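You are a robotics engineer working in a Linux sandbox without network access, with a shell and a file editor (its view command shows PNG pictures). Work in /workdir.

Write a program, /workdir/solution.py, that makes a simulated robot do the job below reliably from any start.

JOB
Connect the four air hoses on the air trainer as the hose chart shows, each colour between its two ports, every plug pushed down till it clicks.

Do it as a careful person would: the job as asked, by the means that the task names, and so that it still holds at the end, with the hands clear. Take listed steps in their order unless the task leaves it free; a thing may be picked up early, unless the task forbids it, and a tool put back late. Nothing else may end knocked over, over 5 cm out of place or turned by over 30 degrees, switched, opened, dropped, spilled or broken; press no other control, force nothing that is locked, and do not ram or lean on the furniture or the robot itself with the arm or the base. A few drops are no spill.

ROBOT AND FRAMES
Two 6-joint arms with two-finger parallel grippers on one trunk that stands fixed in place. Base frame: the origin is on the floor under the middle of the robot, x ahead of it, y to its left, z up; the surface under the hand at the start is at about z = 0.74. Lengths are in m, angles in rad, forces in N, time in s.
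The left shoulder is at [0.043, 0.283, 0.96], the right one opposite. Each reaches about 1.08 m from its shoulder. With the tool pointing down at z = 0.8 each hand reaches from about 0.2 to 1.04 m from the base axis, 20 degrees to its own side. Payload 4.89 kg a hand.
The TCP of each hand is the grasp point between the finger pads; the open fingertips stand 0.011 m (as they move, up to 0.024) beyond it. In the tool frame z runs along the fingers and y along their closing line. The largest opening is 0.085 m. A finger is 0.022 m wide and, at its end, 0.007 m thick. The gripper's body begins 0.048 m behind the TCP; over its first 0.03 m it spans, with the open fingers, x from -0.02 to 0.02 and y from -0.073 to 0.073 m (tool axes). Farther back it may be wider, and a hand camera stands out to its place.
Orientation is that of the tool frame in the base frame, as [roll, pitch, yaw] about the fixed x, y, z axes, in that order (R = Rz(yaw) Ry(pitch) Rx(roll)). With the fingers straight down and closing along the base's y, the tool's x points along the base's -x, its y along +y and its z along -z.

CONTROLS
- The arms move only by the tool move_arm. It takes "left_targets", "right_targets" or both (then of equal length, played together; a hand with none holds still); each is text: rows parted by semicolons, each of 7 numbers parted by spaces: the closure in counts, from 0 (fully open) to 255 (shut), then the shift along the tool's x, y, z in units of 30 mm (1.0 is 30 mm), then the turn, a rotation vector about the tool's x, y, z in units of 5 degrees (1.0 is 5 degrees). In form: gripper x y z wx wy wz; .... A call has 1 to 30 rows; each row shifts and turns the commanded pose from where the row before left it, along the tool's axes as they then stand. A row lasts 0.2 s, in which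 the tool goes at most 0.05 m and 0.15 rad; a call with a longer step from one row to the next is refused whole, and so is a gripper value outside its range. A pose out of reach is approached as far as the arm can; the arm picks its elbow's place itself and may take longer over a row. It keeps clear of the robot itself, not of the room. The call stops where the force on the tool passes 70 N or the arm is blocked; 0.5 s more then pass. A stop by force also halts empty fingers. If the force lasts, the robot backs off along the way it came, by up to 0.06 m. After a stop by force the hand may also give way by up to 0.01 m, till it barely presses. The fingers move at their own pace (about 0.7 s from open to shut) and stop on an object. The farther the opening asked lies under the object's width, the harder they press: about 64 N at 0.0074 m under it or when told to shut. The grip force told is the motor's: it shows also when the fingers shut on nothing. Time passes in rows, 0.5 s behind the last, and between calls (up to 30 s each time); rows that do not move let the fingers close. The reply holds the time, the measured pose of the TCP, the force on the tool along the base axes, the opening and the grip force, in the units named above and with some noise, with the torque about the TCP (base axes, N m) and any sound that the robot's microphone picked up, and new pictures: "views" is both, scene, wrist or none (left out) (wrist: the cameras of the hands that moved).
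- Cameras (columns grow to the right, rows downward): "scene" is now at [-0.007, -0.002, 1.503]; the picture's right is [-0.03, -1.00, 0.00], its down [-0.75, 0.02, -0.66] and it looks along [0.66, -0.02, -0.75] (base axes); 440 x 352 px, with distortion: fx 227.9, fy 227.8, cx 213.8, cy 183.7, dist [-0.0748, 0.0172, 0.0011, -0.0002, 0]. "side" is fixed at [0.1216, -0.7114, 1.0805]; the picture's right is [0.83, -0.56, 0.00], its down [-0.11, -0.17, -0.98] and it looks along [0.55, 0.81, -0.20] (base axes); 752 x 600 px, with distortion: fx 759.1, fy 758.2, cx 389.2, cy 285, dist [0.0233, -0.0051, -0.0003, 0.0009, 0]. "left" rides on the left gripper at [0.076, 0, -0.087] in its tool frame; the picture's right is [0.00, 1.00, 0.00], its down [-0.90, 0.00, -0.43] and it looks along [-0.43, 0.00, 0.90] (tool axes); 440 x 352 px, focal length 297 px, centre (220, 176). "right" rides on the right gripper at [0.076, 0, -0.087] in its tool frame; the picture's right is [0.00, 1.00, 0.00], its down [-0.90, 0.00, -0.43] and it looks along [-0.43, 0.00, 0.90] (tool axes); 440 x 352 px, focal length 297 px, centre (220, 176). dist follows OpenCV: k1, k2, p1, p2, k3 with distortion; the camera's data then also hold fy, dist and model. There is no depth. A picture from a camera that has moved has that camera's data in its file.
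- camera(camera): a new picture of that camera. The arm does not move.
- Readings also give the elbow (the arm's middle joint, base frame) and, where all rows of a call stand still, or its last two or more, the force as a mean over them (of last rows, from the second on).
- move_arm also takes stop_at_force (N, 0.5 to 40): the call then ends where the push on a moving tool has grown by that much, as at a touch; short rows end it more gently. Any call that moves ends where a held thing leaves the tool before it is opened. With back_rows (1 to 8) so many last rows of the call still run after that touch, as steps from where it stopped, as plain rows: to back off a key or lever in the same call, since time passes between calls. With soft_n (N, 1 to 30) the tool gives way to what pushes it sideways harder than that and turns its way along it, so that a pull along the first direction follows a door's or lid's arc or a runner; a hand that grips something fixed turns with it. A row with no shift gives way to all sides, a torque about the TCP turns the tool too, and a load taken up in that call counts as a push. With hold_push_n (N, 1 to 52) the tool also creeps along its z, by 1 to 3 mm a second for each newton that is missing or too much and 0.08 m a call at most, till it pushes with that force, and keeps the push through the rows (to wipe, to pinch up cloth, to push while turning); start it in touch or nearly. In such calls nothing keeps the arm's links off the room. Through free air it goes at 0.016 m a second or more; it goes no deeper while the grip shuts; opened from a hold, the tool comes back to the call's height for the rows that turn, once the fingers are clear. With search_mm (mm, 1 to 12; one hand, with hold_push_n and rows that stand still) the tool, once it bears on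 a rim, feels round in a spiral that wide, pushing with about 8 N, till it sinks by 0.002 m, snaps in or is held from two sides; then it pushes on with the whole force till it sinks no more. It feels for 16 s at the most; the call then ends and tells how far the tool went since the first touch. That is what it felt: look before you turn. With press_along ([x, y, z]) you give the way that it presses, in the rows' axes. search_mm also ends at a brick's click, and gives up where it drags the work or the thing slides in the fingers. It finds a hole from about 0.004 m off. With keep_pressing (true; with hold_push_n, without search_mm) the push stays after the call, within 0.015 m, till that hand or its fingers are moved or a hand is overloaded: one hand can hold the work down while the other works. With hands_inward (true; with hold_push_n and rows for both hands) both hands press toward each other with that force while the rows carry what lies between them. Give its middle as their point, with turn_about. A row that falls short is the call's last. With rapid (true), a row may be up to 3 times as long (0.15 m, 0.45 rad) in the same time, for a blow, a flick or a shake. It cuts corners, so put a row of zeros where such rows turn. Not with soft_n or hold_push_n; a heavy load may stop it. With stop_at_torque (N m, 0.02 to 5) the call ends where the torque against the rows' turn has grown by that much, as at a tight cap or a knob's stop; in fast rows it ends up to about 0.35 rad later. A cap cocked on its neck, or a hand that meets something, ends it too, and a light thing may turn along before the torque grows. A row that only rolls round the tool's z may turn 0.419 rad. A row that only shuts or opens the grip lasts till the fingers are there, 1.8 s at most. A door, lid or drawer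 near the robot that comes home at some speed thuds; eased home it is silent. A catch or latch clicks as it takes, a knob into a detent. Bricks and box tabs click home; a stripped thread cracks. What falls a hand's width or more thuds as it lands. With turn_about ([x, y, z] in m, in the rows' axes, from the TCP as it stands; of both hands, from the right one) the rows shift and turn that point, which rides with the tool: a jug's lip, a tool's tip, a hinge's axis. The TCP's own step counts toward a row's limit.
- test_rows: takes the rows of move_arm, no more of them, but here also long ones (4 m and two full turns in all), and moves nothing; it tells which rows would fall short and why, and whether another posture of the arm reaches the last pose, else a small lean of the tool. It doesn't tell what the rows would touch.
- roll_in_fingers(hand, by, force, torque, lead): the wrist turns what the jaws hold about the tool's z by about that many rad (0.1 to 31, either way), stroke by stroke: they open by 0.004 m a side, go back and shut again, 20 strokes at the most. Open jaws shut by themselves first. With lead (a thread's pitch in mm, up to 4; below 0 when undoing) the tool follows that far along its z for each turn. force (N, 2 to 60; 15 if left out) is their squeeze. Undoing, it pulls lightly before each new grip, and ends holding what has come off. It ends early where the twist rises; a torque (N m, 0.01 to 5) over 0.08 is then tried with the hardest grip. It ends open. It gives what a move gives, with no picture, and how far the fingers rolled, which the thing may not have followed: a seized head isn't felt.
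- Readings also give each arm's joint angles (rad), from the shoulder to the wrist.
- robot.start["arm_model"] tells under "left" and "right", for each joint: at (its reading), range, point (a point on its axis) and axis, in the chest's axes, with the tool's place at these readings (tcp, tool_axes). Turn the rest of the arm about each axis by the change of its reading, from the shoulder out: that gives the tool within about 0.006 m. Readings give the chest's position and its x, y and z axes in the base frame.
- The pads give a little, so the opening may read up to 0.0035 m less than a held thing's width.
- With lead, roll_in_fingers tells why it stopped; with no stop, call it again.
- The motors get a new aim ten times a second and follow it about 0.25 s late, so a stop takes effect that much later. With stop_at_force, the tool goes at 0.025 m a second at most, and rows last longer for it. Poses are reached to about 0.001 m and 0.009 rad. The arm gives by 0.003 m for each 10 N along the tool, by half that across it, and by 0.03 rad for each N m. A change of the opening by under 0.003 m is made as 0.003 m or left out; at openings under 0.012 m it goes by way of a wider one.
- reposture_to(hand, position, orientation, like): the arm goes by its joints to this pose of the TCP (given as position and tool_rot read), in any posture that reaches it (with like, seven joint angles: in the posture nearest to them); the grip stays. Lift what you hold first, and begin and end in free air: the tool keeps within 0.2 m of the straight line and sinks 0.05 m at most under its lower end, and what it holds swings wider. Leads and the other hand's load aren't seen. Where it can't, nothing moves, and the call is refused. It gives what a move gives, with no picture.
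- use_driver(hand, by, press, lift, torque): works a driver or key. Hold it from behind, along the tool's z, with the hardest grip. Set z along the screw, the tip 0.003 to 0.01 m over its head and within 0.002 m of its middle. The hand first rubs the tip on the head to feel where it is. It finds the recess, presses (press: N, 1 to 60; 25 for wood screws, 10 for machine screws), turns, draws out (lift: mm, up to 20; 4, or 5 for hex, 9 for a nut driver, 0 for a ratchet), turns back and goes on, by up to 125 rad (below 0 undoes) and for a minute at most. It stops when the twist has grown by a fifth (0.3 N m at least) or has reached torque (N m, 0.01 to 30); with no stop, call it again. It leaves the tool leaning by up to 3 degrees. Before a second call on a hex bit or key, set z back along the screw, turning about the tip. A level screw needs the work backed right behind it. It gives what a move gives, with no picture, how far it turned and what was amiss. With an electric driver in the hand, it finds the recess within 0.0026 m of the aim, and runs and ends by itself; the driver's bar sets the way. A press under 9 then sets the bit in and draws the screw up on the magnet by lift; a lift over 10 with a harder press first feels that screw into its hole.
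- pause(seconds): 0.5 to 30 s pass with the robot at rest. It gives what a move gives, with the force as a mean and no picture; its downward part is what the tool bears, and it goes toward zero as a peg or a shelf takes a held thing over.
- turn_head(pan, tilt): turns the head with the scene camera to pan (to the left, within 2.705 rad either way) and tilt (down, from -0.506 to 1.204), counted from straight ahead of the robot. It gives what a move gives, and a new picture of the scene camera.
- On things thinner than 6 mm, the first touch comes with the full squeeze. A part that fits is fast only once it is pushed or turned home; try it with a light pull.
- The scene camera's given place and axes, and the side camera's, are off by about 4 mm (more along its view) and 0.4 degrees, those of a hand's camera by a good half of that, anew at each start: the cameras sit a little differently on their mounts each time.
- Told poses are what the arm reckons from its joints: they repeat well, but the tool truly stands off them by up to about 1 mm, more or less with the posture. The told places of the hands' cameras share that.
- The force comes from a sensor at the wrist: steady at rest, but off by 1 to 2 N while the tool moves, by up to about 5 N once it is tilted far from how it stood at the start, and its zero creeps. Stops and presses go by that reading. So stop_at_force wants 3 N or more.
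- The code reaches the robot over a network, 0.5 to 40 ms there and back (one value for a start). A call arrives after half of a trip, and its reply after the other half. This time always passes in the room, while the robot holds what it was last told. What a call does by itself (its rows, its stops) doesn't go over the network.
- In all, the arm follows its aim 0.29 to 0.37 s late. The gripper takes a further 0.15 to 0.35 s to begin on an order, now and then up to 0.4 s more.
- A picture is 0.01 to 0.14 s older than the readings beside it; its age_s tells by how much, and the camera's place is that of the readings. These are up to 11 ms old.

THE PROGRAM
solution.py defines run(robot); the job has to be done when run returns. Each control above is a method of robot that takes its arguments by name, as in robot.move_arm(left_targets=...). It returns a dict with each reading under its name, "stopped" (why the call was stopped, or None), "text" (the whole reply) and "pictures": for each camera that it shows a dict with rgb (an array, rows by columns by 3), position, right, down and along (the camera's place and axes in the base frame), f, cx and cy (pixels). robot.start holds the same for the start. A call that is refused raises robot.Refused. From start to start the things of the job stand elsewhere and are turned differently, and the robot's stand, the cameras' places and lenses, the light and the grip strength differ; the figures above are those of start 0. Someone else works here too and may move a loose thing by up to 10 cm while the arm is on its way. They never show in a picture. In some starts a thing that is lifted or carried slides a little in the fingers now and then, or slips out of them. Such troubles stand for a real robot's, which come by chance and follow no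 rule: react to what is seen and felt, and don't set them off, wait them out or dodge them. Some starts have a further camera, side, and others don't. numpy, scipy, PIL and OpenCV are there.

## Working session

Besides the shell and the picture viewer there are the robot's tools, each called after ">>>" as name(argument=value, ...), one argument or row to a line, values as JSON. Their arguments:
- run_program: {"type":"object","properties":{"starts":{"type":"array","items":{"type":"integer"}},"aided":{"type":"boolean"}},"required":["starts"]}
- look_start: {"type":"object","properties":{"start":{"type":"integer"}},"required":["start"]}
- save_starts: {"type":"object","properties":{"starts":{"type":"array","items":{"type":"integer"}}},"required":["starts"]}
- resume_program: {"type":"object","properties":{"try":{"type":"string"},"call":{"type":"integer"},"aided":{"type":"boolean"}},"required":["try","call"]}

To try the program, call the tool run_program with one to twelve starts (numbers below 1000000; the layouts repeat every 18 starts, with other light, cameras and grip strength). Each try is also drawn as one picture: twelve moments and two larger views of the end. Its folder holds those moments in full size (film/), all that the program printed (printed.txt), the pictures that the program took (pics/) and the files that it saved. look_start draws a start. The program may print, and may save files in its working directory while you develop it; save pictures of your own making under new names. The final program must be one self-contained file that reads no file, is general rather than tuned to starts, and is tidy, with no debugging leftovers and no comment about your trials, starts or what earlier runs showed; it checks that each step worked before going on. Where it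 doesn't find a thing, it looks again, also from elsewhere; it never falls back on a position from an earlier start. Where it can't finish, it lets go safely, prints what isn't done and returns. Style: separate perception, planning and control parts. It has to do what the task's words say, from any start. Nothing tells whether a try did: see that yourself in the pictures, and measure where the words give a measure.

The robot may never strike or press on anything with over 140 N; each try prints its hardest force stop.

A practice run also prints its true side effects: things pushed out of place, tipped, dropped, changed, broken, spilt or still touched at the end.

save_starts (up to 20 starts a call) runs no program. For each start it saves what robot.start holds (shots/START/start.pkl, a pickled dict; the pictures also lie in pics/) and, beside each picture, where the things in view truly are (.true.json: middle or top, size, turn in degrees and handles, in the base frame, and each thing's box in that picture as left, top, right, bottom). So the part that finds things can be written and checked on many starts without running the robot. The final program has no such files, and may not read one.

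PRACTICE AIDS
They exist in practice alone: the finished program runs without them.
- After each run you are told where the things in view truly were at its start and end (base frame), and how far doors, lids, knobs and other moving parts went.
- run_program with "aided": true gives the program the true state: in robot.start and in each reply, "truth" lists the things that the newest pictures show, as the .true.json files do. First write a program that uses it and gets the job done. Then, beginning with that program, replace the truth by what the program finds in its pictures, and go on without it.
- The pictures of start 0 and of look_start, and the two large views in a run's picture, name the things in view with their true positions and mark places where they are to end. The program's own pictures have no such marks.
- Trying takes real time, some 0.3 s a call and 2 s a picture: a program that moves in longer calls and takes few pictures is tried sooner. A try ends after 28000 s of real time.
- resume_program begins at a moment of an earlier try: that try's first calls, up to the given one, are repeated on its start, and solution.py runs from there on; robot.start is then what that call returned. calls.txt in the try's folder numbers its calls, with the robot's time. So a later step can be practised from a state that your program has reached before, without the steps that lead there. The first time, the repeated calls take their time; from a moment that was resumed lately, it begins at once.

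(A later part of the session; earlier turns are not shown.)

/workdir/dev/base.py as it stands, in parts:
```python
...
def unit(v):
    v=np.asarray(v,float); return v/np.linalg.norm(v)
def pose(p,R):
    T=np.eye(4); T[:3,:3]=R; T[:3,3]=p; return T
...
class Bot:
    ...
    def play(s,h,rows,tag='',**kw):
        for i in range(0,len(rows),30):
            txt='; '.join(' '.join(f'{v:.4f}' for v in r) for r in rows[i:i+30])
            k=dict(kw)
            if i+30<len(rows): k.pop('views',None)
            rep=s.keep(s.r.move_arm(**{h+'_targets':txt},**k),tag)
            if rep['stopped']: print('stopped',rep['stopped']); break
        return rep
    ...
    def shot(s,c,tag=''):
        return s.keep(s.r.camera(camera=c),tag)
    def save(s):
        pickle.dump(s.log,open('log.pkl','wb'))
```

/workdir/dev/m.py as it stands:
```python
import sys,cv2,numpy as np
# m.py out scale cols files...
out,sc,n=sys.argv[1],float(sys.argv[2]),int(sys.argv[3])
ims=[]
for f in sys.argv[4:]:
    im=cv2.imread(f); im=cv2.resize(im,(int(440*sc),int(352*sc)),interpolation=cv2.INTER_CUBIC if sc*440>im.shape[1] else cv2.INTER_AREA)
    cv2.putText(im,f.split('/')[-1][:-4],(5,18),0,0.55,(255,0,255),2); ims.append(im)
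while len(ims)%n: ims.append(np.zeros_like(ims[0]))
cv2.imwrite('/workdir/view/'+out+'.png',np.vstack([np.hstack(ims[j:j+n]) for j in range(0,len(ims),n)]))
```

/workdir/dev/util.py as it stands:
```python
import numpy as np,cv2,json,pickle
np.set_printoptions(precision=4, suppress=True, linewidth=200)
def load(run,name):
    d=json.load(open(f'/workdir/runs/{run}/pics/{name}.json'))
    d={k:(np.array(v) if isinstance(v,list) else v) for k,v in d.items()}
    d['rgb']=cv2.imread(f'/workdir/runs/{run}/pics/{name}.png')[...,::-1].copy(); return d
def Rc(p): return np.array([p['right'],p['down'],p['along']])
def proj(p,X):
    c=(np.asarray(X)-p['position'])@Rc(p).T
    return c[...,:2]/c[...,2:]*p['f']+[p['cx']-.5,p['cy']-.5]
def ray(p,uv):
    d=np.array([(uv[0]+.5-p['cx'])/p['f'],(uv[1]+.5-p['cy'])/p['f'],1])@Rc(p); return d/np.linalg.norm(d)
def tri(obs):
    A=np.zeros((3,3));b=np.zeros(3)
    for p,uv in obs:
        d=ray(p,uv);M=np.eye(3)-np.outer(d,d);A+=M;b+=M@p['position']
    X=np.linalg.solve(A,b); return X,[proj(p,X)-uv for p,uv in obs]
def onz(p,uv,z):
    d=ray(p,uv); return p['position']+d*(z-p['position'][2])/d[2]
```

```bash
cd /workdir; R=runs/003_start0; grep -v "^right\|^chest" $R/printed.txt | cut -c1-200 | head -42; ls $R/pics/*.png | xargs -n1 basename | tr '\n' ' '; python3 dev/m.py a 1.05 4 $(ls $R/pics/*_left.png | tail -n +2 | head -12); python3 dev/m.py b 1.4 3 $(ls $R/pics/*_side.png | tail -n 6)
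```

```text
 right err [0.4 0.8 0.3] [-0.0913 -0.2865 -0.0342] F [0.6, 0.3, 0.4] gap 0.0851 q [-0.264, -0.113, 0.0, 2.053, 1.944, 1.567, -0.264]
grip 150 0.0352 0.1
pre left err [ 0.1305  0.2299 -0.2938] [-0.0115 -0.1943 -0.1954] F [-3.8, -1.9, -1.4] gap 0.0352 q [0.349, 0.586, 0.0, 1.988, 2.925, 0.857, 2.086]
pre2 left err [-0.1397 -0.3668  0.1432] [0.0022 0.2064 0.0886] F [-4.1, -1.3, -2.1] gap 0.0352 q [0.347, 0.75, 0.0, 1.983, 3.089, 0.85, 2.082]
at left err [-0.071  -0.2699 -0.071 ] [0.0022 0.2064 0.0886] F [-4.0, -1.5, -1.4] gap 0.0352 q [0.347, 0.773, 0.0, 1.979, 3.108, 0.85, 2.082]
grip 255 0.0166 63.2
[-3.9, -1.6, -1.5]
lift left err [0.1156 0.9386 0.1156] [ 0.0834 -0.252   0.0081] F [-3.9, -1.4, -2.4] gap 0.0166 q [0.351, 0.586, 0.0, 1.988, 2.927, 0.86, 2.082]
    {'name': 'yellow air hose', 'centre': [0.524, 0.065, 0.781], 'corners': [[0.526, -0.061, 0.827], [0.526, -0.061, 0.827], [0.523, 0.193, 0.747], [0.523, 0.193, 0.747]], 'top_z': 0.827}
    {'name': 'yellow hose plug', 'centre': [0.522, 0.212, 0.747], 'size': [0.015, 0.017, 0.039], 'yaw': -89.0, 'tilt': 90, 'foot_top_z': [0.74, 0.755]}
    {'name': 'yellow hose plug', 'centre': [0.526, -0.08, 0.827], 'size': [0.015, 0.017, 0.039], 'yaw': -79.0, 'tilt': 90, 'foot_top_z': [0.82, 0.835]}
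pitch left err [ 0.0236 -0.7257  1.532 ] [-0.0155  1.226   0.0082] F [4.9, 1.6, 1.7] gap 0.0166 q [0.812, 1.009, 0.0, 0.714, 1.103, 2.049, 2.567]
    {'name': 'yellow air hose', 'centre': [0.527, 0.007, 0.859], 'corners': [[0.528, -0.087, 0.894], [0.528, -0.087, 0.894], [0.525, 0.1, 0.767], [0.525, 0.1, 0.767]], 'top_z': 0.921}
    {'name': 'yellow hose plug', 'centre': [0.525, 0.113, 0.755], 'size': [0.015, 0.017, 0.039], 'yaw': -92.0, 'tilt': 47, 'foot_top_z': [0.736, 0.774]}
    {'name': 'yellow hose plug', 'centre': [0.528, -0.088, 0.875], 'size': [0.015, 0.017, 0.039], 'yaw': -88.0, 'tilt': 2, 'foot_top_z': [0.855, 0.895]}
over left err [ 0.     -0.4     0.2828] [-0.1344  0.0223  0.1862] F [-0.2, 2.9, -1.7] gap 0.0166 q [0.394, 0.764, 0.0, 1.566, 3.075, 1.847, 0.283]
    {'name': 'yellow air hose', 'centre': [0.769, 0.093, 0.841], 'corners': [[0.801, 0.046, 0.899], [0.816, 0.078, 0.899], [0.677, 0.116, 0.76], [0.677, 0.116, 0.76]], 'top_z': 0.918}
    {'name': 'yellow hose plug', 'centre': [0.66, 0.116, 0.753], 'size': [0.015, 0.017, 0.039], 'yaw': -78.0, 'tilt': 66, 'foot_top_z': [0.735, 0.771]}
    {'name': 'yellow hose plug', 'centre': [0.8, 0.046, 0.876], 'size': [0.015, 0.017, 0.039], 'yaw': -180.0, 'tilt': 1, 'foot_top_z': [0.856, 0.896]}
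near left err [-0.2828 -0.3    -0.2828] [ 0.3064  0.0793 -0.1865] F [-0.3, 2.7, -1.1] gap 0.0166 q [0.391, 0.888, 0.0, 1.567, 3.203, 1.838, 0.288]
    {'name': 'yellow air hose', 'centre': [0.777, 0.109, 0.795], 'corners': [[0.801, 0.046, 0.83], [0.823, 0.091, 0.828], [0.701, 0.131, 0.754], [0.678, 0.125, 0.751]], 'top_z': 0.847}
    {'name': 'yellow hose plug', 'centre': [0.66, 0.12, 0.749], 'size': [0.015, 0.017, 0.039], 'yaw': -66.0, 'tilt': 83, 'foot_top_z': [0.735, 0.763]}
    {'name': 'yellow hose plug', 'centre': [0.8, 0.046, 0.802], 'size': [0.015, 0.017, 0.039], 'yaw': -180.0, 'tilt': 1, 'foot_top_z': [0.783, 0.822]}
stopped stopped in row 10 (left hand): it sank and bears again, or is held from two sides; the commanded pose is now the measured one
t: 27.3
left_position: [0.7773, 0.0446, 0.8025]
left_tool_rot: [-3.135, 0.976, -3.131]
left_force: [-3.4, 4.5, 1.1]
left_mean force: [-2.59, 3.28, 13.94]
left_moment: [-0.18, -0.06, -0.34]
left_finger_gap: 0.0166
left_finger_force: 63.6
left_joint angles: [0.417, 0.998, 0.0, 1.583, 3.515, 1.915, 0.25]
left_elbow: [0.3839, 0.2689, 1.19]
left joints allow a turn about the tool's z of: [3.316, -2.793]
the left tool went since the first touch: [-0.0042, -0.0015, -0.0151]
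head pan, tilt: [-0.024, 0.85]
heard: snap
stopped in row 10 (left hand): it sank and bears again, or is held from two sides; the commanded pose is now the measured one
    {'name': 'yellow air hose', 'centre': [0.776, 0.109, 0.789], 'corners': [[0.798, 0.045, 0.807], [0.822, 0.094, 0.817], [0.706, 0.132, 0.754], [0.678, 0.125, 0.751]], 'top_z': 0.834}
    {'name': 'yellow hose plug', 'centre': [0.66, 0.12, 0.749], 'size': [0.015, 0.017, 0.039], 'yaw': -66.0, 'tilt': 83, 'foot_top_z': [0.735, 0.763]}
    {'name': 'yellow hose plug', 'centre': [0.798, 0.045, 0.789], 'size': [0.015, 0.017, 0.039], 'yaw': -180.0, 'tilt': 1, 'foot_top_z': [0.769, 0.808]}
000_left.png 000_right.png 000_scene.png 000_side.png 003_left.png 005_left.png 006_left.png 007_left.png 008_left.png 009_side.png 010_left.png 012_side.png 013_left.png 014_side.png 015_left.png 016_side.png 017_left.png 019_side.png 020_left.png 021_left.png 022_side.png 023_left.png 023_scene.png 024_side.png 
```

View /workdir/view/a.png

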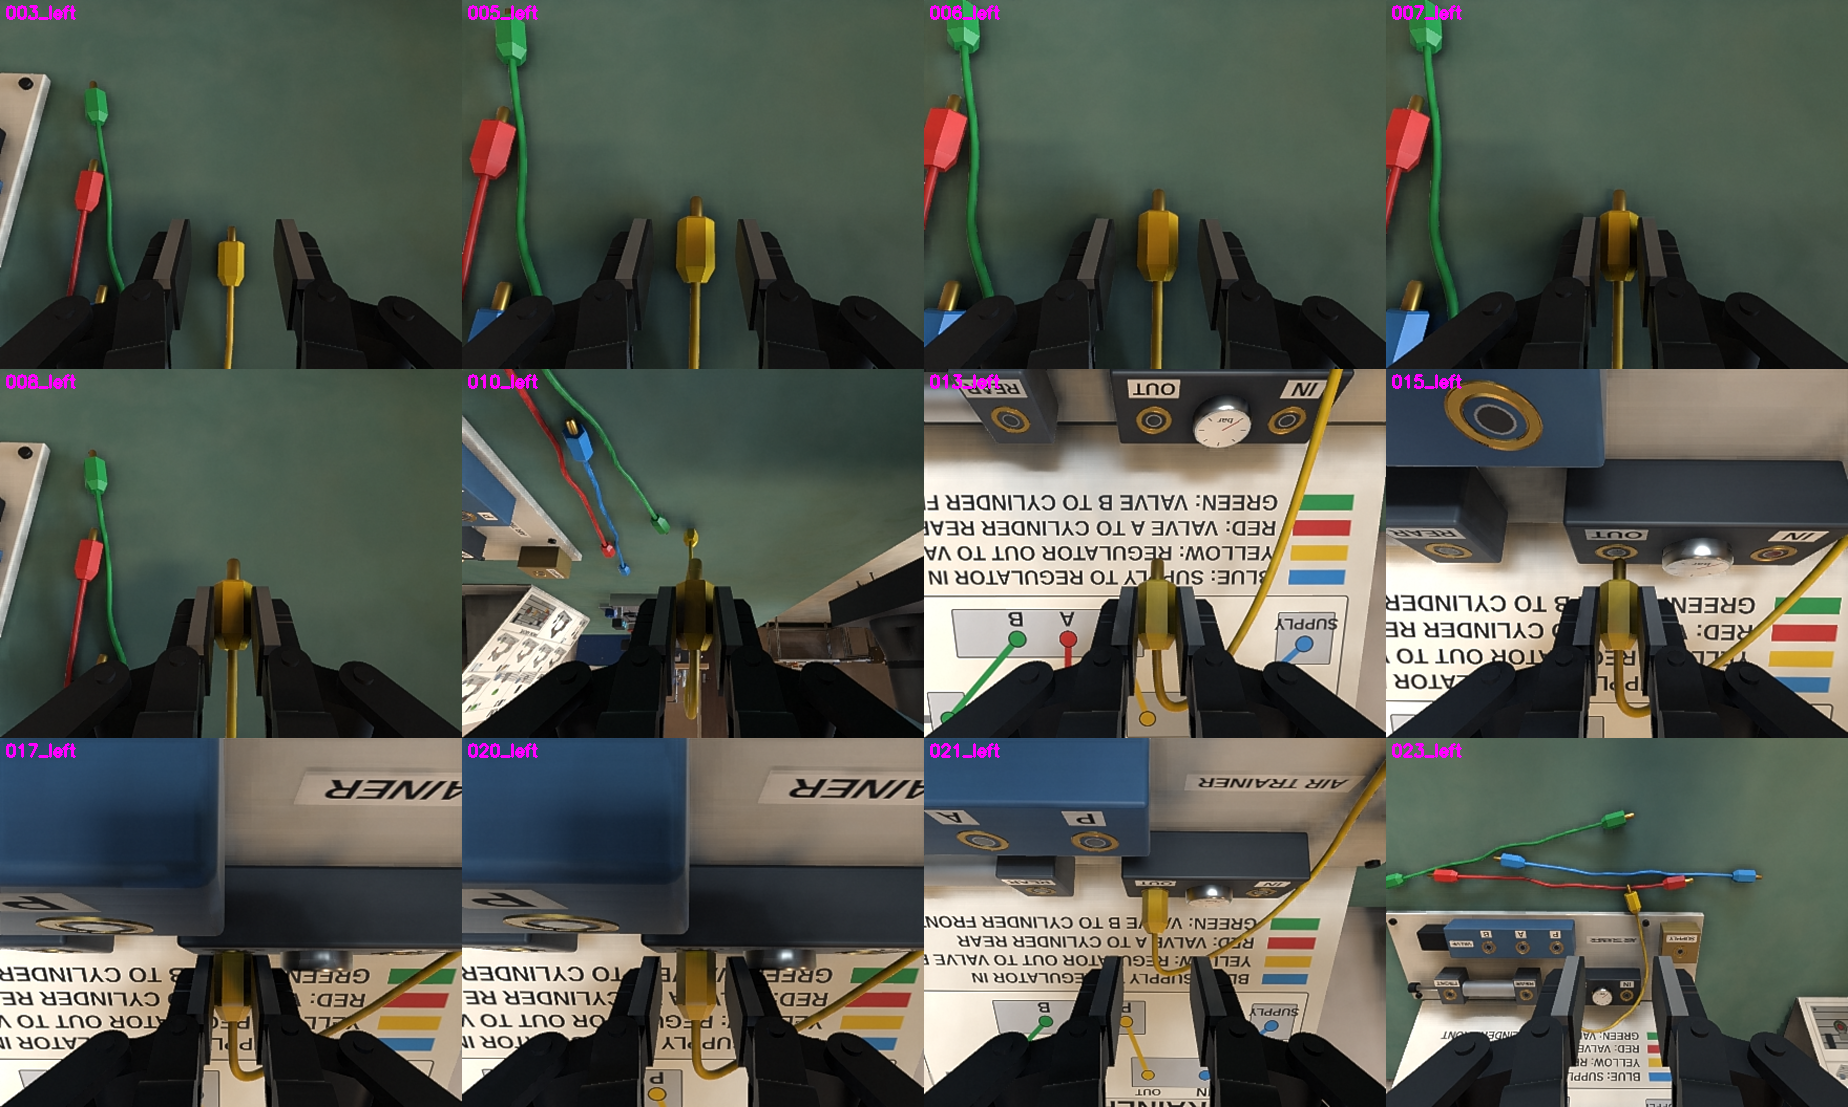

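View /workdir/view/b.png

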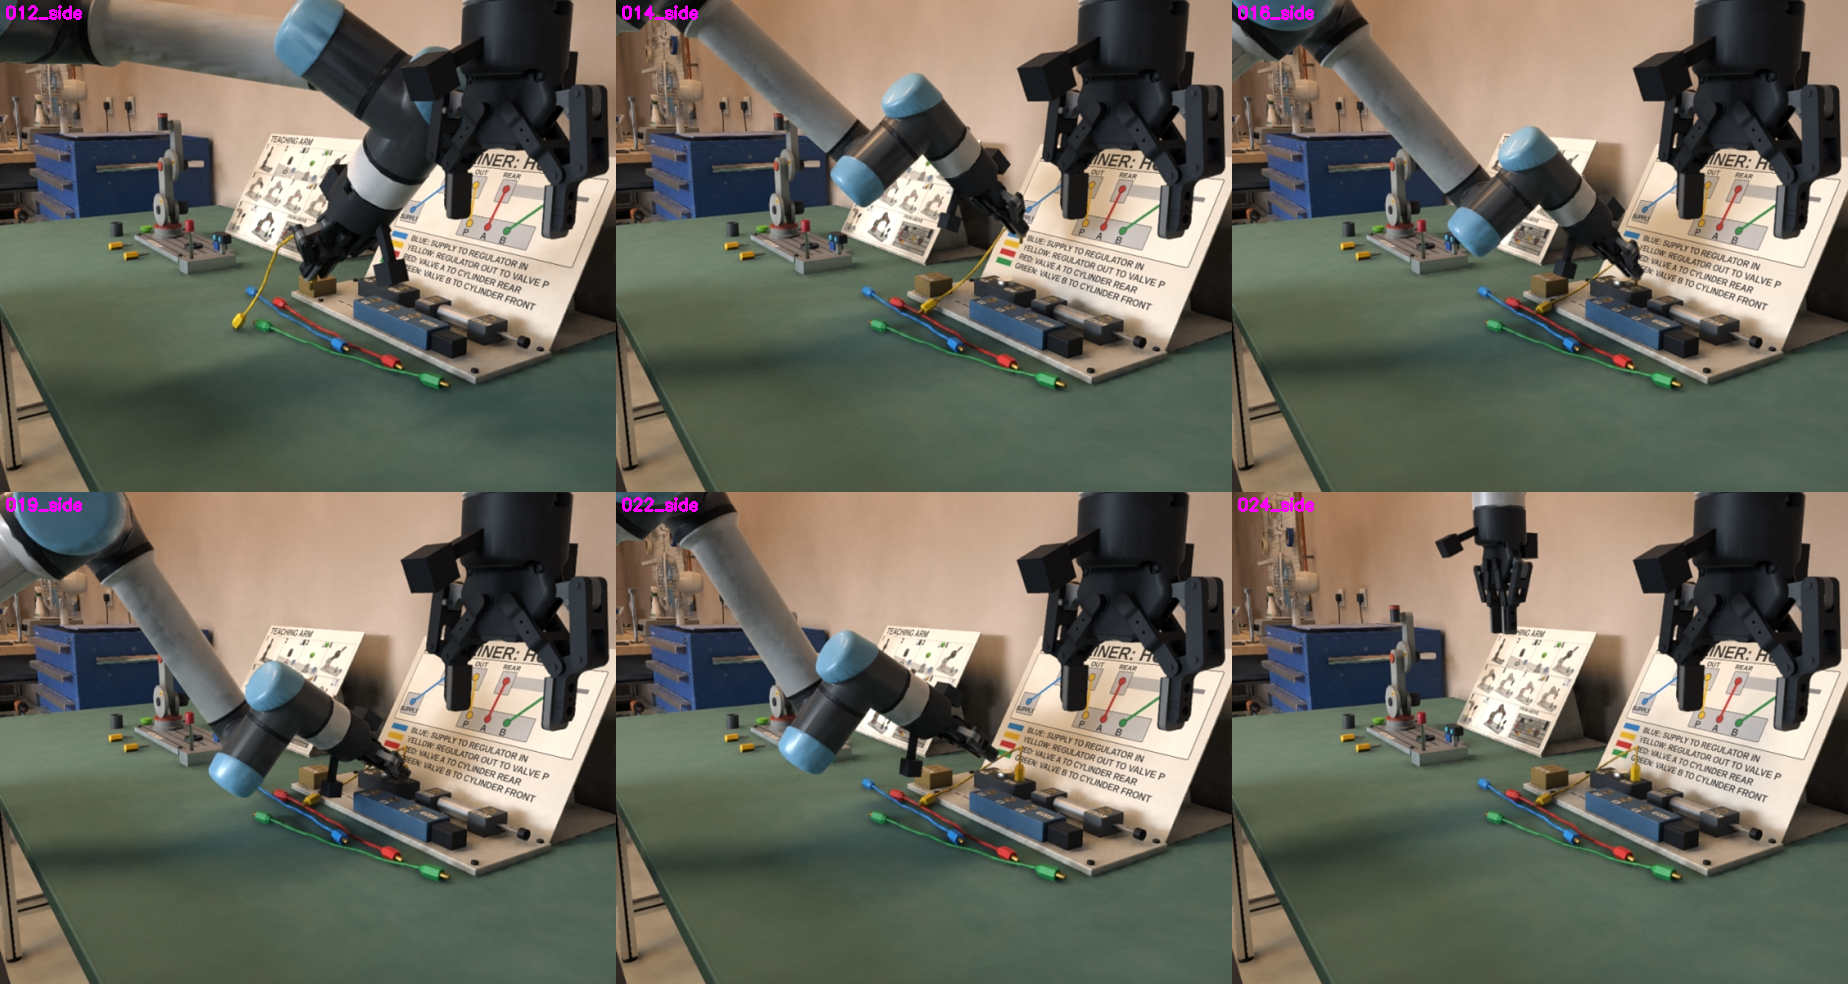

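```bash
cd /workdir/dev; cat ../runs/003_start0/calls.txt | tr '\n' ';'; cat > e3.py <<'E'
def tool_for(S,a,u,th,sa=0.0274,su=-0.0184):
    a=unit(a);u=unit(u-np.dot(u,a)*a)
    x=np.sin(th)*a+np.cos(th)*u; z=np.cos(th)*a-np.sin(th)*u
    return pose(np.asarray(S)-sa*a-su*u,np.column_stack([x,np.cross(z,x),z]))
def tr(b):
    for t in b.last.get('truth',[]):
        if 'yellow hose plug' in t['name'] and t['centre'][2]>0.77: print('   ',t['centre'],t['tilt'])
def run(robot):
    b=Bot(robot); t0=time.time(); th=np.radians(45); Z=np.array([0,0,1.]); h='left'
    b.grip[h]=255
    cmd=[tool_for(np.array([0.80,0.0465,0.793]),-Z,np.array([-1.,0,0]),th)]
    loc=np.linalg.inv(cmd[0])@[0.80,0.0465,0.793,1]
    def to(S,step=0.01,n=2,**kw):
        T=tool_for(np.array(S),-Z,np.array([-1.,0,0]),th)
        rows=b.rows(h,T,step,T0=cmd[0])+[[255,0,0,0,0,0,0]]*n
        rep=b.play(h,rows,**kw); cmd[0]=T
        if rep['stopped']: cmd[0]=b.T(h)
        return rep
    def show(rep,S):
        print('cmd',np.array(S)*1000,'meas',((b.T(h)@loc)[:3]*1000).round(1),'pitch',rep['left_tool_rot'][1],'F',(np.array(rep.get('left_mean force',rep['left_force']))-F0).round(1),'M',rep['left_moment'],rep.get('heard'),rep['t'])
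    try:
        F0=np.array(to([0.80,0.0465,0.794],n=3)['left_mean force'])
        for dx,dy in ((0.012,0),(0.006,0),(0.004,0),(0.003,0),(0.002,0),(-0.002,0),(-0.003,0),(-0.004,0),(0,0.003),(0,0.002)):
            print('off',dx,dy)
            to([0.798+dx,0.045+dy,0.793],n=0)
            for z in (0.788,0.786,0.785):
                S=[0.798+dx,0.045+dy,z]; show(to(S,0.002),S)
            to([0.798+dx,0.045+dy,0.794],n=0)
        to([0.798,0.045,0.793],n=0)
        for z in np.arange(0.789,0.7705,-0.001):
            S=[0.798,0.045,z]; rep=to(S,0.002,views='wrist' if abs(z-0.783)<1e-4 else 'none'); show(rep,S)
        b.shot(h); tr(b)
        for z in np.arange(0.774,0.795,0.001):
            S=[0.798,0.045,z]; rep=to(S,0.002); show(rep,S)
        b.shot(h); tr(b)
    finally:
        b.save(); print('real',time.time()-t0)
E
cat base.py e3.py > ../solution.py
```

```text
1 1.9 s move_arm;2 3.4 s move_arm;3 7.0 s move_arm;4 8.2 s move_arm;5 9.3 s move_arm;6 10.8 s move_arm;7 11.8 s move_arm;8 11.9 s camera;9 15.4 s move_arm;10 15.4 s camera;11 18.9 s move_arm;12 18.9 s camera;13 20.0 s move_arm;14 20.1 s camera;15 27.3 s move_arm;16 27.3 s camera;17 29.0 s move_arm;18 30.3 s move_arm;19 30.4 s camera;20 33.5 s move_arm;21 33.6 s camera;
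```

>>> resume_program(
  try="003_start0",
  call=14,
  aided=true,
)

```text
start 0: the program ran to its end; ended at 138 s after 95 calls; force stops 0; side effects: al yellow hose b is still touched; picture: runs/004_start0/film.png
truly, at the start (base frame, m): blue air hose middle [0.619, 0.115, 0.743]; blue hose plug middle [0.628, 0.268, 0.747], turned -28.0 degrees; blue hose plug middle [0.61, -0.038, 0.747], turned -161.0 degrees; yellow air hose middle [0.525, 0.074, 0.743]; yellow hose plug middle [0.522, 0.228, 0.747], turned 76.0 degrees; yellow hose plug middle [0.527, -0.08, 0.747], turned 103.0 degrees; red air hose middle [0.633, 0.027, 0.743]; red hose plug middle [0.636, 0.181, 0.747], turned 95.0 degrees; red hose plug middle [0.631, -0.126, 0.747], turned 76.0 degrees; green air hose middle [0.599, -0.048, 0.743]; green hose plug middle [0.558, 0.1, 0.747], turned -18.0 degrees; green hose plug middle [0.639, -0.196, 0.747], turned -123.0 degrees; teach pointer middle [0.602, 0.484, 0.797], turned -90.0 degrees; mast camera middle [0.672, 0.485, 0.779], turned 0.0 degrees; tool holder middle [0.638, 0.485, 0.754], turned -90.0 degrees; hose chart middle [0.937, 0.0, 0.873], turned -90.0 degrees
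truly, at the end (base frame, m): blue air hose middle [0.625, 0.115, 0.743]; blue hose plug middle [0.628, 0.268, 0.747], turned 17.0 degrees; blue hose plug middle [0.61, -0.037, 0.747], turned -116.0 degrees; yellow air hose middle [0.776, 0.108, 0.796]; yellow hose plug middle [0.66, 0.12, 0.749], turned -66.0 degrees; yellow hose plug middle [0.799, 0.045, 0.804], turned -179.0 degrees; red air hose middle [0.641, 0.027, 0.743]; red hose plug middle [0.637, 0.18, 0.748], turned 100.0 degrees; red hose plug middle [0.63, -0.126, 0.747], turned 52.0 degrees; green air hose middle [0.599, -0.048, 0.743]; green hose plug middle [0.558, 0.1, 0.747], turned 2.0 degrees; green hose plug middle [0.639, -0.196, 0.747], turned -123.0 degrees; hose chart middle [0.937, 0.0, 0.873], turned -90.0 degrees
.794] 0
cmd [798.  45. 774.] meas [797.8  44.7 784.7] pitch 0.799 F [-3.6  2.2 19.6] M [-0.08, -0.3, -0.16] None 110.9
cmd [798.  45. 775.] meas [797.8  44.8 784.6] pitch 0.801 F [-1.1  1.6 17.3] M [-0.13, -0.36, -0.21] None 112.2
cmd [798.  45. 776.] meas [797.8  44.8 784.7] pitch 0.799 F [-0.6  1.4 15.7] M [-0.13, -0.32, -0.2] None 113.4
cmd [798.  45. 777.] meas [797.8  44.8 784.6] pitch 0.798 F [-0.3  1.1 14. ] M [-0.13, -0.31, -0.19] None 114.7
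cmd [798.  45. 778.] meas [797.9  44.8 784.6] pitch 0.796 F [-0.   0.9 12.1] M [-0.13, -0.29, -0.19] None 116.0
cmd [798.  45. 779.] meas [797.8  44.8 784.6] pitch 0.794 F [ 0.1  0.8 10.4] M [-0.19, -0.23, -0.24] None 117.2
cmd [798.  45. 780.] meas [797.9  44.8 784.6] pitch 0.792 F [0.3 0.5 8.6] M [-0.15, -0.24, -0.2] None 118.5
cmd [798.  45. 781.] meas [797.9  44.8 784.6] pitch 0.789 F [0.4 0.4 6.8] M [-0.15, -0.19, -0.2] None 119.8
cmd [798.  45. 782.] meas [797.8  44.8 784.5] pitch 0.787 F [0.7 0.2 4.8] M [-0.16, -0.19, -0.2] None 121.0
cmd [798.  45. 783.] meas [798.   44.8 784.9] pitch 0.785 F [0.9 0.  3.3] M [-0.16, -0.1, -0.21] None 122.3
cmd [798.  45. 784.] meas [798.   44.8 784.9] pitch 0.785 F [ 0.9 -0.   2.8] M [-0.15, -0.15, -0.21] None 123.6
cmd [798.  45. 785.] meas [798.   44.8 784.9] pitch 0.783 F [ 1.  -0.4  0.8] M [-0.19, -0.09, -0.22] None 124.9
cmd [798.  45. 786.] meas [798.1  44.8 784.9] pitch 0.78 F [ 0.5 -0.7 -2.2] M [-0.21, -0.01, -0.24] None 126.1
cmd [798.  45. 787.] meas [798.1  44.8 784.9] pitch 0.777 F [-0.4 -0.7 -5.9] M [-0.2, 0.07, -0.23] None 127.4
cmd [798.  45. 788.] meas [798.2  44.8 784.9] pitch 0.774 F [-1.5 -0.8 -9.8] M [-0.18, 0.19, -0.2] None 128.7
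cmd [798.  45. 789.] meas [798.4  44.8 784.7] pitch 0.77 F [ -2.2  -0.8 -13. ] M [-0.19, 0.29, -0.21] None 129.9
cmd [798.  45. 790.] meas [798.7  44.7 790.2] pitch 0.783 F [-0.4 -0.1 -1.1] M [-0.24, -0.1, -0.25] None 131.2
cmd [798.  45. 791.] meas [798.5  44.6 791. ] pitch 0.782 F [ 0.3 -0.1 -0.4] M [-0.23, -0.1, -0.24] None 132.5
cmd [798.  45. 792.] meas [798.6  44.7 792. ] pitch 0.782 F [ 0.4 -0.1 -0.3] M [-0.24, -0.09, -0.25] None 133.7
cmd [798.  45. 793.] meas [798.7  44.8 792.9] pitch 0.782 F [ 0.2 -0.1 -0.3] M [-0.26, -0.13, -0.28] None 135.0
cmd [798.  45. 794.] meas [798.7  44.6 794. ] pitch 0.782 F [ 0.3 -0.2 -0.3] M [-0.21, -0.09, -0.24] None 136.3
cmd [798.  45. 795.] meas [798.8  44.9 794.8] pitch 0.782 F [ 0.3 -0.1 -0.4] M [-0.26, -0.11, -0.28] None 137.6
    [0.799, 0.045, 0.804] 2
real 108.28983926773071
```

```bash
cd /workdir; head -62 runs/004_start0/printed.txt | cut -c1-130 | sed 's/ M \[.*\]//'
```

```text
off 0.012 0
cmd [810.  45. 788.] meas [810.4  44.8 790.5] pitch 0.787 F [-0.8  0.5  4.7] None 24.3
cmd [810.  45. 786.] meas [810.4  44.7 790.5] pitch 0.79 F [-0.8  0.8  7.2] None 25.8
cmd [810.  45. 785.] meas [810.5  44.7 790.5] pitch 0.792 F [-0.9  0.9  9.1] None 27.0
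off 0.006 0
cmd [804.  45. 788.] meas [804.6  44.  790.4] pitch 0.787 F [-0.2  0.4  5.1] None 30.5
cmd [804.  45. 786.] meas [804.8  44.  790.5] pitch 0.791 F [-0.3  0.5  7.4] None 31.9
cmd [804.  45. 785.] meas [804.8  44.  790.5] pitch 0.792 F [-0.5  0.7  9.1] None 33.2
off 0.004 0
cmd [802.  45. 788.] meas [802.4  44.  790.2] pitch 0.785 F [-0.1  0.1  3.6] None 36.6
cmd [802.  45. 786.] meas [802.5  44.  790.2] pitch 0.791 F [-0.5  0.5  7.2] None 38.1
cmd [802.  45. 785.] meas [802.5  44.  790.1] pitch 0.792 F [-0.7  0.7  8.9] None 39.4
off 0.003 0
cmd [801.  45. 788.] meas [801.3  44.1 790.3] pitch 0.787 F [-0.6  0.4  5.2] None 42.8
cmd [801.  45. 786.] meas [801.4  44.1 790.4] pitch 0.791 F [-0.5  0.6  7.2] None 44.2
cmd [801.  45. 785.] meas [801.3  44.1 790.3] pitch 0.792 F [-0.8  0.8  8.8] None 45.5
off 0.002 0
cmd [800.  45. 788.] meas [799.8  43.9 790.3] pitch 0.787 F [-0.8  0.3  4.9] None 49.0
cmd [800.  45. 786.] meas [799.8  43.8 790.4] pitch 0.79 F [-0.9  0.5  6.8] None 50.5
cmd [800.  45. 785.] meas [799.9  43.9 790.3] pitch 0.792 F [-1.2  0.8  8.4] None 51.8
off -0.002 0
cmd [796.  45. 788.] meas [797.   44.5 788.9] pitch 0.787 F [1.5 0.3 2.3] None 55.4
cmd [796.  45. 786.] meas [797.   44.6 788.7] pitch 0.792 F [2.7 0.3 4.8] None 56.8
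cmd [796.  45. 785.] meas [796.9  44.5 788.3] pitch 0.794 F [2.7 0.4 6.4] None 58.1
off -0.003 0
cmd [795.  45. 788.] meas [794.8  44.5 790.4] pitch 0.787 F [-1.   0.3  4.5] None 61.5
cmd [795.  45. 786.] meas [794.9  44.5 790.5] pitch 0.789 F [-1.1  0.6  6.4] None 63.0
cmd [795.  45. 785.] meas [794.9  44.5 790.5] pitch 0.791 F [-1.2  0.7  8.1] None 64.2
off -0.004 0
cmd [794.  45. 788.] meas [794.1  44.5 790.2] pitch 0.787 F [-0.9  0.4  4.8] None 67.8
cmd [794.  45. 786.] meas [794.1  44.5 790.3] pitch 0.789 F [-1.   0.6  6.8] None 69.3
cmd [794.  45. 785.] meas [794.2  44.5 790.3] pitch 0.791 F [-1.1  0.8  8.5] None 70.6
off 0 0.003
cmd [798.  48. 788.] meas [798.2  47.5 790.2] pitch 0.787 F [-0.5  0.2  3.8] None 74.1
cmd [798.  48. 786.] meas [798.2  47.5 790.3] pitch 0.789 F [-1.1  0.6  6.2] None 75.6
cmd [798.  48. 785.] meas [798.3  47.5 790.3] pitch 0.791 F [-1.4  0.7  7.8] None 76.8
off 0 0.002
cmd [798.  47. 788.] meas [797.3  45.  789.1] pitch 0.784 F [-1.2 -2.5  2. ] None 80.3
cmd [798.  47. 786.] meas [797.3  44.9 788.7] pitch 0.784 F [-2.8 -2.   4.1] None 81.7
cmd [798.  47. 785.] meas [797.4  44.8 788.7] pitch 0.785 F [-3.3 -1.7  5.8] None 83.0
cmd [798.  45. 789.] meas [797.9  44.7 789.4] pitch 0.782 F [-0.8  0.9  0.4] None 86.5
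cmd [798.  45. 788.] meas [797.8  44.7 789.4] pitch 0.784 F [0.3 0.5 1.6] None 87.8
cmd [798.  45. 787.] meas [797.8  44.7 789.1] pitch 0.785 F [0.4 0.3 3.2] None 89.1
cmd [798.  45. 786.] meas [797.8  44.6 788.7] pitch 0.787 F [0.  0.5 4.7] None 90.4
cmd [798.  45. 785.] meas [798.   44.6 788.4] pitch 0.791 F [-0.3  0.8  6.4] None 91.6
cmd [798.  45. 784.] meas [798.   44.6 788.4] pitch 0.791 F [-0.2  0.8  6.6] None 92.9
cmd [798.  45. 783.] meas [797.8  44.5 788.1] pitch 0.789 F [-2.8  1.3  8.8] None 94.2
cmd [798.  45. 782.] meas [797.7  44.5 787.6] pitch 0.792 F [-1.1  1.2 10. ] None 95.4
cmd [798.  45. 781.] meas [797.8  44.5 787.6] pitch 0.791 F [-3.2  1.6 11.2] None 96.7
cmd [798.  45. 780.] meas [797.8  44.5 786.9] pitch 0.794 F [-1.1  1.2 11.6] None 98.0
cmd [798.  45. 779.] meas [797.9  44.5 786.8] pitch 0.792 F [-3.5  1.7 13. ] None 99.2
cmd [798.  45. 778.] meas [797.6  44.6 785.5] pitch 0.794 F [-2.6  1.5 13.4] None 100.5
cmd [798.  45. 777.] meas [797.6  44.6 785.5] pitch 0.794 F [-3.8  1.8 15.2] None 101.8
cmd [798.  45. 776.] meas [797.7  44.6 785.4] pitch 0.796 F [-4.   2.  17.1] None 103.0
cmd [798.  45. 775.] meas [797.6  44.6 785.3] pitch 0.798 F [-4.2  2.1 18.8] None 104.3
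cmd [798.  45. 774.] meas [797.7  44.7 784.8] pitch 0.799 F [-4.2  2.3 20. ] None 105.6
cmd [798.  45. 773.] meas [797.7  44.7 784.7] pitch 0.801 F [-4.3  2.4 20.8] None 106.9
cmd [798.  45. 772.] meas [797.7  44.7 784.7] pitch 0.803 F [-4.7  2.7 22.5] None 108.1
cmd [798.  45. 771.] meas [797.7  44.7 784.7] pitch 0.805 F [-5.   2.9 24.1] None 109.4
    [0.798, 0.045, 0.794] 0
cmd [798.  45. 774.] meas [797.8  44.7 784.7] pitch 0.799 F [-3.6  2.2 19.6] None 110.9
cmd [798.  45. 775.] meas [797.8  44.8 784.6] pitch 0.801 F [-1.1  1.6 17.3] None 112.2
```

```bash
cd /workdir/dev; cat >> base.py <<'E'
Z=np.array([0,0,1.])
def tool_for(S,a,u,th,sa=0.0274,su=-0.0184):
    a=unit(a);u=unit(u-np.dot(u,a)*a)
    x=np.sin(th)*a+np.cos(th)*u; z=np.cos(th)*a-np.sin(th)*u
    return pose(np.asarray(S)-sa*a-su*u,np.column_stack([x,np.cross(z,x),z]))
def plugs(b,c):
    out=[]
    for t in b.last.get('truth',[]):
        if t['name']==c+' hose plug': print('   ',t['centre'],t['tilt'],t['yaw']); out.append(t)
        if t['name']==c+' air hose': print('   hose',t['corners'],t['top_z'])
    return out
E
cat > e4.py <<'E'
def run(robot):
    b=Bot(robot); t0=time.time(); th=np.radians(45); h='left'
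    b.grip[h]=255
    cmd=[tool_for(np.array([0.80,0.0465,0.793]),-Z,np.array([-1.,0,0]),th)]
    loc=np.linalg.inv(cmd[0])@[0.80,0.0465,0.793,1]
    def to(S,step=0.01,n=2,**kw):
        T=tool_for(np.array(S),-Z,np.array([-1.,0,0]),th)
        rows=b.rows(h,T,step,T0=cmd[0])+[[255,0,0,0,0,0,0]]*n
        rep=b.play(h,rows,**kw); cmd[0]=T
        if rep['stopped']: cmd[0]=b.T(h)
        return rep
    def show(rep,S):
        F=(np.array(rep.get('left_mean force',rep['left_force']))-F0)
        print('cmd',(np.array(S)*1000).round(1),'meas',((b.T(h)@loc)[:3]*1000).round(1),'pitch',rep['left_tool_rot'][1],'F',F.round(1),rep.get('heard'),rep['t']); return F
    try:
        F0=np.array(to([0.798,0.045,0.794],n=3)['left_mean force'])
        S=np.array([0.798,0.045,0.790])
        for i in range(16):
            S[2]-=0.0025
            rep=to(S,0.002); F=show(rep,S)
            S[:2]+=F[:2]*0.00015
            if F[2]>52: break
        b.shot(h); plugs(b,'yellow')
        to([0.798,0.045,0.780]); show(b.last,S)
    finally:
        b.save(); print('real',time.time()-t0)
E
cat base.py e4.py > ../solution.py
```

```text
(no output)
```

>>> resume_program(
  try="003_start0",
  call=14,
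  aided=true,
)

```text
start 0: the program ran to its end; ended at 47 s after 19 calls; force stops 0; side effects: al yellow hose b is still touched; picture: runs/005_start0/film.png
truly, at the start (base frame, m): blue air hose middle [0.619, 0.115, 0.743]; blue hose plug middle [0.628, 0.268, 0.747], turned -28.0 degrees; blue hose plug middle [0.61, -0.038, 0.747], turned -161.0 degrees; yellow air hose middle [0.525, 0.074, 0.743]; yellow hose plug middle [0.522, 0.228, 0.747], turned 76.0 degrees; yellow hose plug middle [0.527, -0.08, 0.747], turned 103.0 degrees; red air hose middle [0.633, 0.027, 0.743]; red hose plug middle [0.636, 0.181, 0.747], turned 95.0 degrees; red hose plug middle [0.631, -0.126, 0.747], turned 76.0 degrees; green air hose middle [0.599, -0.048, 0.743]; green hose plug middle [0.558, 0.1, 0.747], turned -18.0 degrees; green hose plug middle [0.639, -0.196, 0.747], turned -123.0 degrees; teach pointer middle [0.602, 0.484, 0.797], turned -90.0 degrees; mast camera middle [0.672, 0.485, 0.779], turned 0.0 degrees; tool holder middle [0.638, 0.485, 0.754], turned -90.0 degrees; hose chart middle [0.937, 0.0, 0.873], turned -90.0 degrees
truly, at the end (base frame, m): blue air hose middle [0.625, 0.115, 0.743]; blue hose plug middle [0.628, 0.268, 0.747], turned 17.0 degrees; blue hose plug middle [0.61, -0.037, 0.747], turned -116.0 degrees; yellow air hose middle [0.777, 0.109, 0.789]; yellow hose plug middle [0.66, 0.12, 0.749], turned -66.0 degrees; yellow hose plug middle [0.798, 0.045, 0.789], turned -179.0 degrees; red air hose middle [0.641, 0.027, 0.743]; red hose plug middle [0.637, 0.18, 0.748], turned 100.0 degrees; red hose plug middle [0.63, -0.126, 0.747], turned 52.0 degrees; green air hose middle [0.599, -0.048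, 0.743]; green hose plug middle [0.558, 0.1, 0.747], turned 2.0 degrees; green hose plug middle [0.639, -0.196, 0.747], turned -123.0 degrees; hose chart middle [0.937, 0.0, 0.873], turned -90.0 degrees
cmd [798.   45.  787.5] meas [797.9  44.4 789.1] pitch 0.787 F [-0.6  0.8  3. ] None 23.4
cmd [797.9  45.1 785. ] meas [797.9  44.6 788.9] pitch 0.791 F [-1.   0.8  5.7] None 24.9
cmd [797.8  45.3 782.5] meas [797.8  44.5 788.4] pitch 0.792 F [-1.3  1.1  8. ] None 26.4
cmd [797.6  45.4 780. ] meas [797.6  44.6 787.3] pitch 0.796 F [-1.6  1.4 11.1] None 27.8
cmd [797.3  45.6 777.5] meas [797.7  44.5 785.5] pitch 0.798 F [-1.1 -0.6 12.8] None 29.3
cmd [797.2  45.5 775. ] meas [797.7  44.5 785.4] pitch 0.803 F [-2.1  0.2 17.1] None 30.8
cmd [796.9  45.6 772.5] meas [797.7  44.4 785.2] pitch 0.808 F [-2.5  1.2 20.6] None 32.2
cmd [796.5  45.7 770. ] meas [797.7  44.7 784.4] pitch 0.814 F [-0.3  0.1 23. ] None 33.7
cmd [796.4  45.8 767.5] meas [797.6  44.7 784.4] pitch 0.819 F [-0.7  0.5 27.4] None 35.2
cmd [796.3  45.8 765. ] meas [797.7  44.6 781. ] pitch 0.817 F [-0.6  0.6 27.4] snap 36.6
cmd [796.2  45.9 762.5] meas [797.8  44.5 779.5] pitch 0.815 F [-0.2  0.4 27.2] None 38.1
cmd [796.2  46.  760. ] meas [797.9  44.5 779.4] pitch 0.819 F [-1.1  0.9 31.9] None 39.6
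cmd [796.1  46.1 757.5] meas [797.9  44.6 779.4] pitch 0.824 F [-1.6  1.2 35.2] None 41.1
cmd [795.8  46.3 755. ] meas [798.   44.5 779.4] pitch 0.827 F [-1.8  1.4 38.9] None 42.5
cmd [795.5  46.5 752.5] meas [798.3  44.6 779.4] pitch 0.836 F [ 0.6  1.3 43.8] None 44.0
cmd [795.6  46.7 750. ] meas [798.3  44.6 779.3] pitch 0.841 F [ 0.1  1.5 47.2] None 45.5
   hose [[0.798, 0.045, 0.807], [0.822, 0.094, 0.817], [0.706, 0.132, 0.754], [0.678, 0.125, 0.751]] 0.834
    [0.66, 0.12, 0.749] 83 -66.0
    [0.798, 0.045, 0.789] 1 -179.0
cmd [795.7  46.9 750. ] meas [797.7  44.6 779.2] pitch 0.787 F [ 0.8 -0.2 -0.9] None 47.4
real 26.030856132507324
```

```bash
cd /workdir/dev; cat > t2.py <<'E'
from util import *
ims=[]
for i in range(18):
    s=pickle.load(open(f'../shots/{i}/start.pkl','rb'))
    for c in ('left','right'):
        ims.append(cv2.resize(s['pictures'][c]['rgb'][...,::-1],None,fx=.7,fy=.7,interpolation=cv2.INTER_AREA))
cv2.imwrite('../view/a.png',np.vstack([np.hstack(ims[j:j+6]) for j in range(0,36,6)]))
E
python3 t2.py
```

```text
(no output)
```

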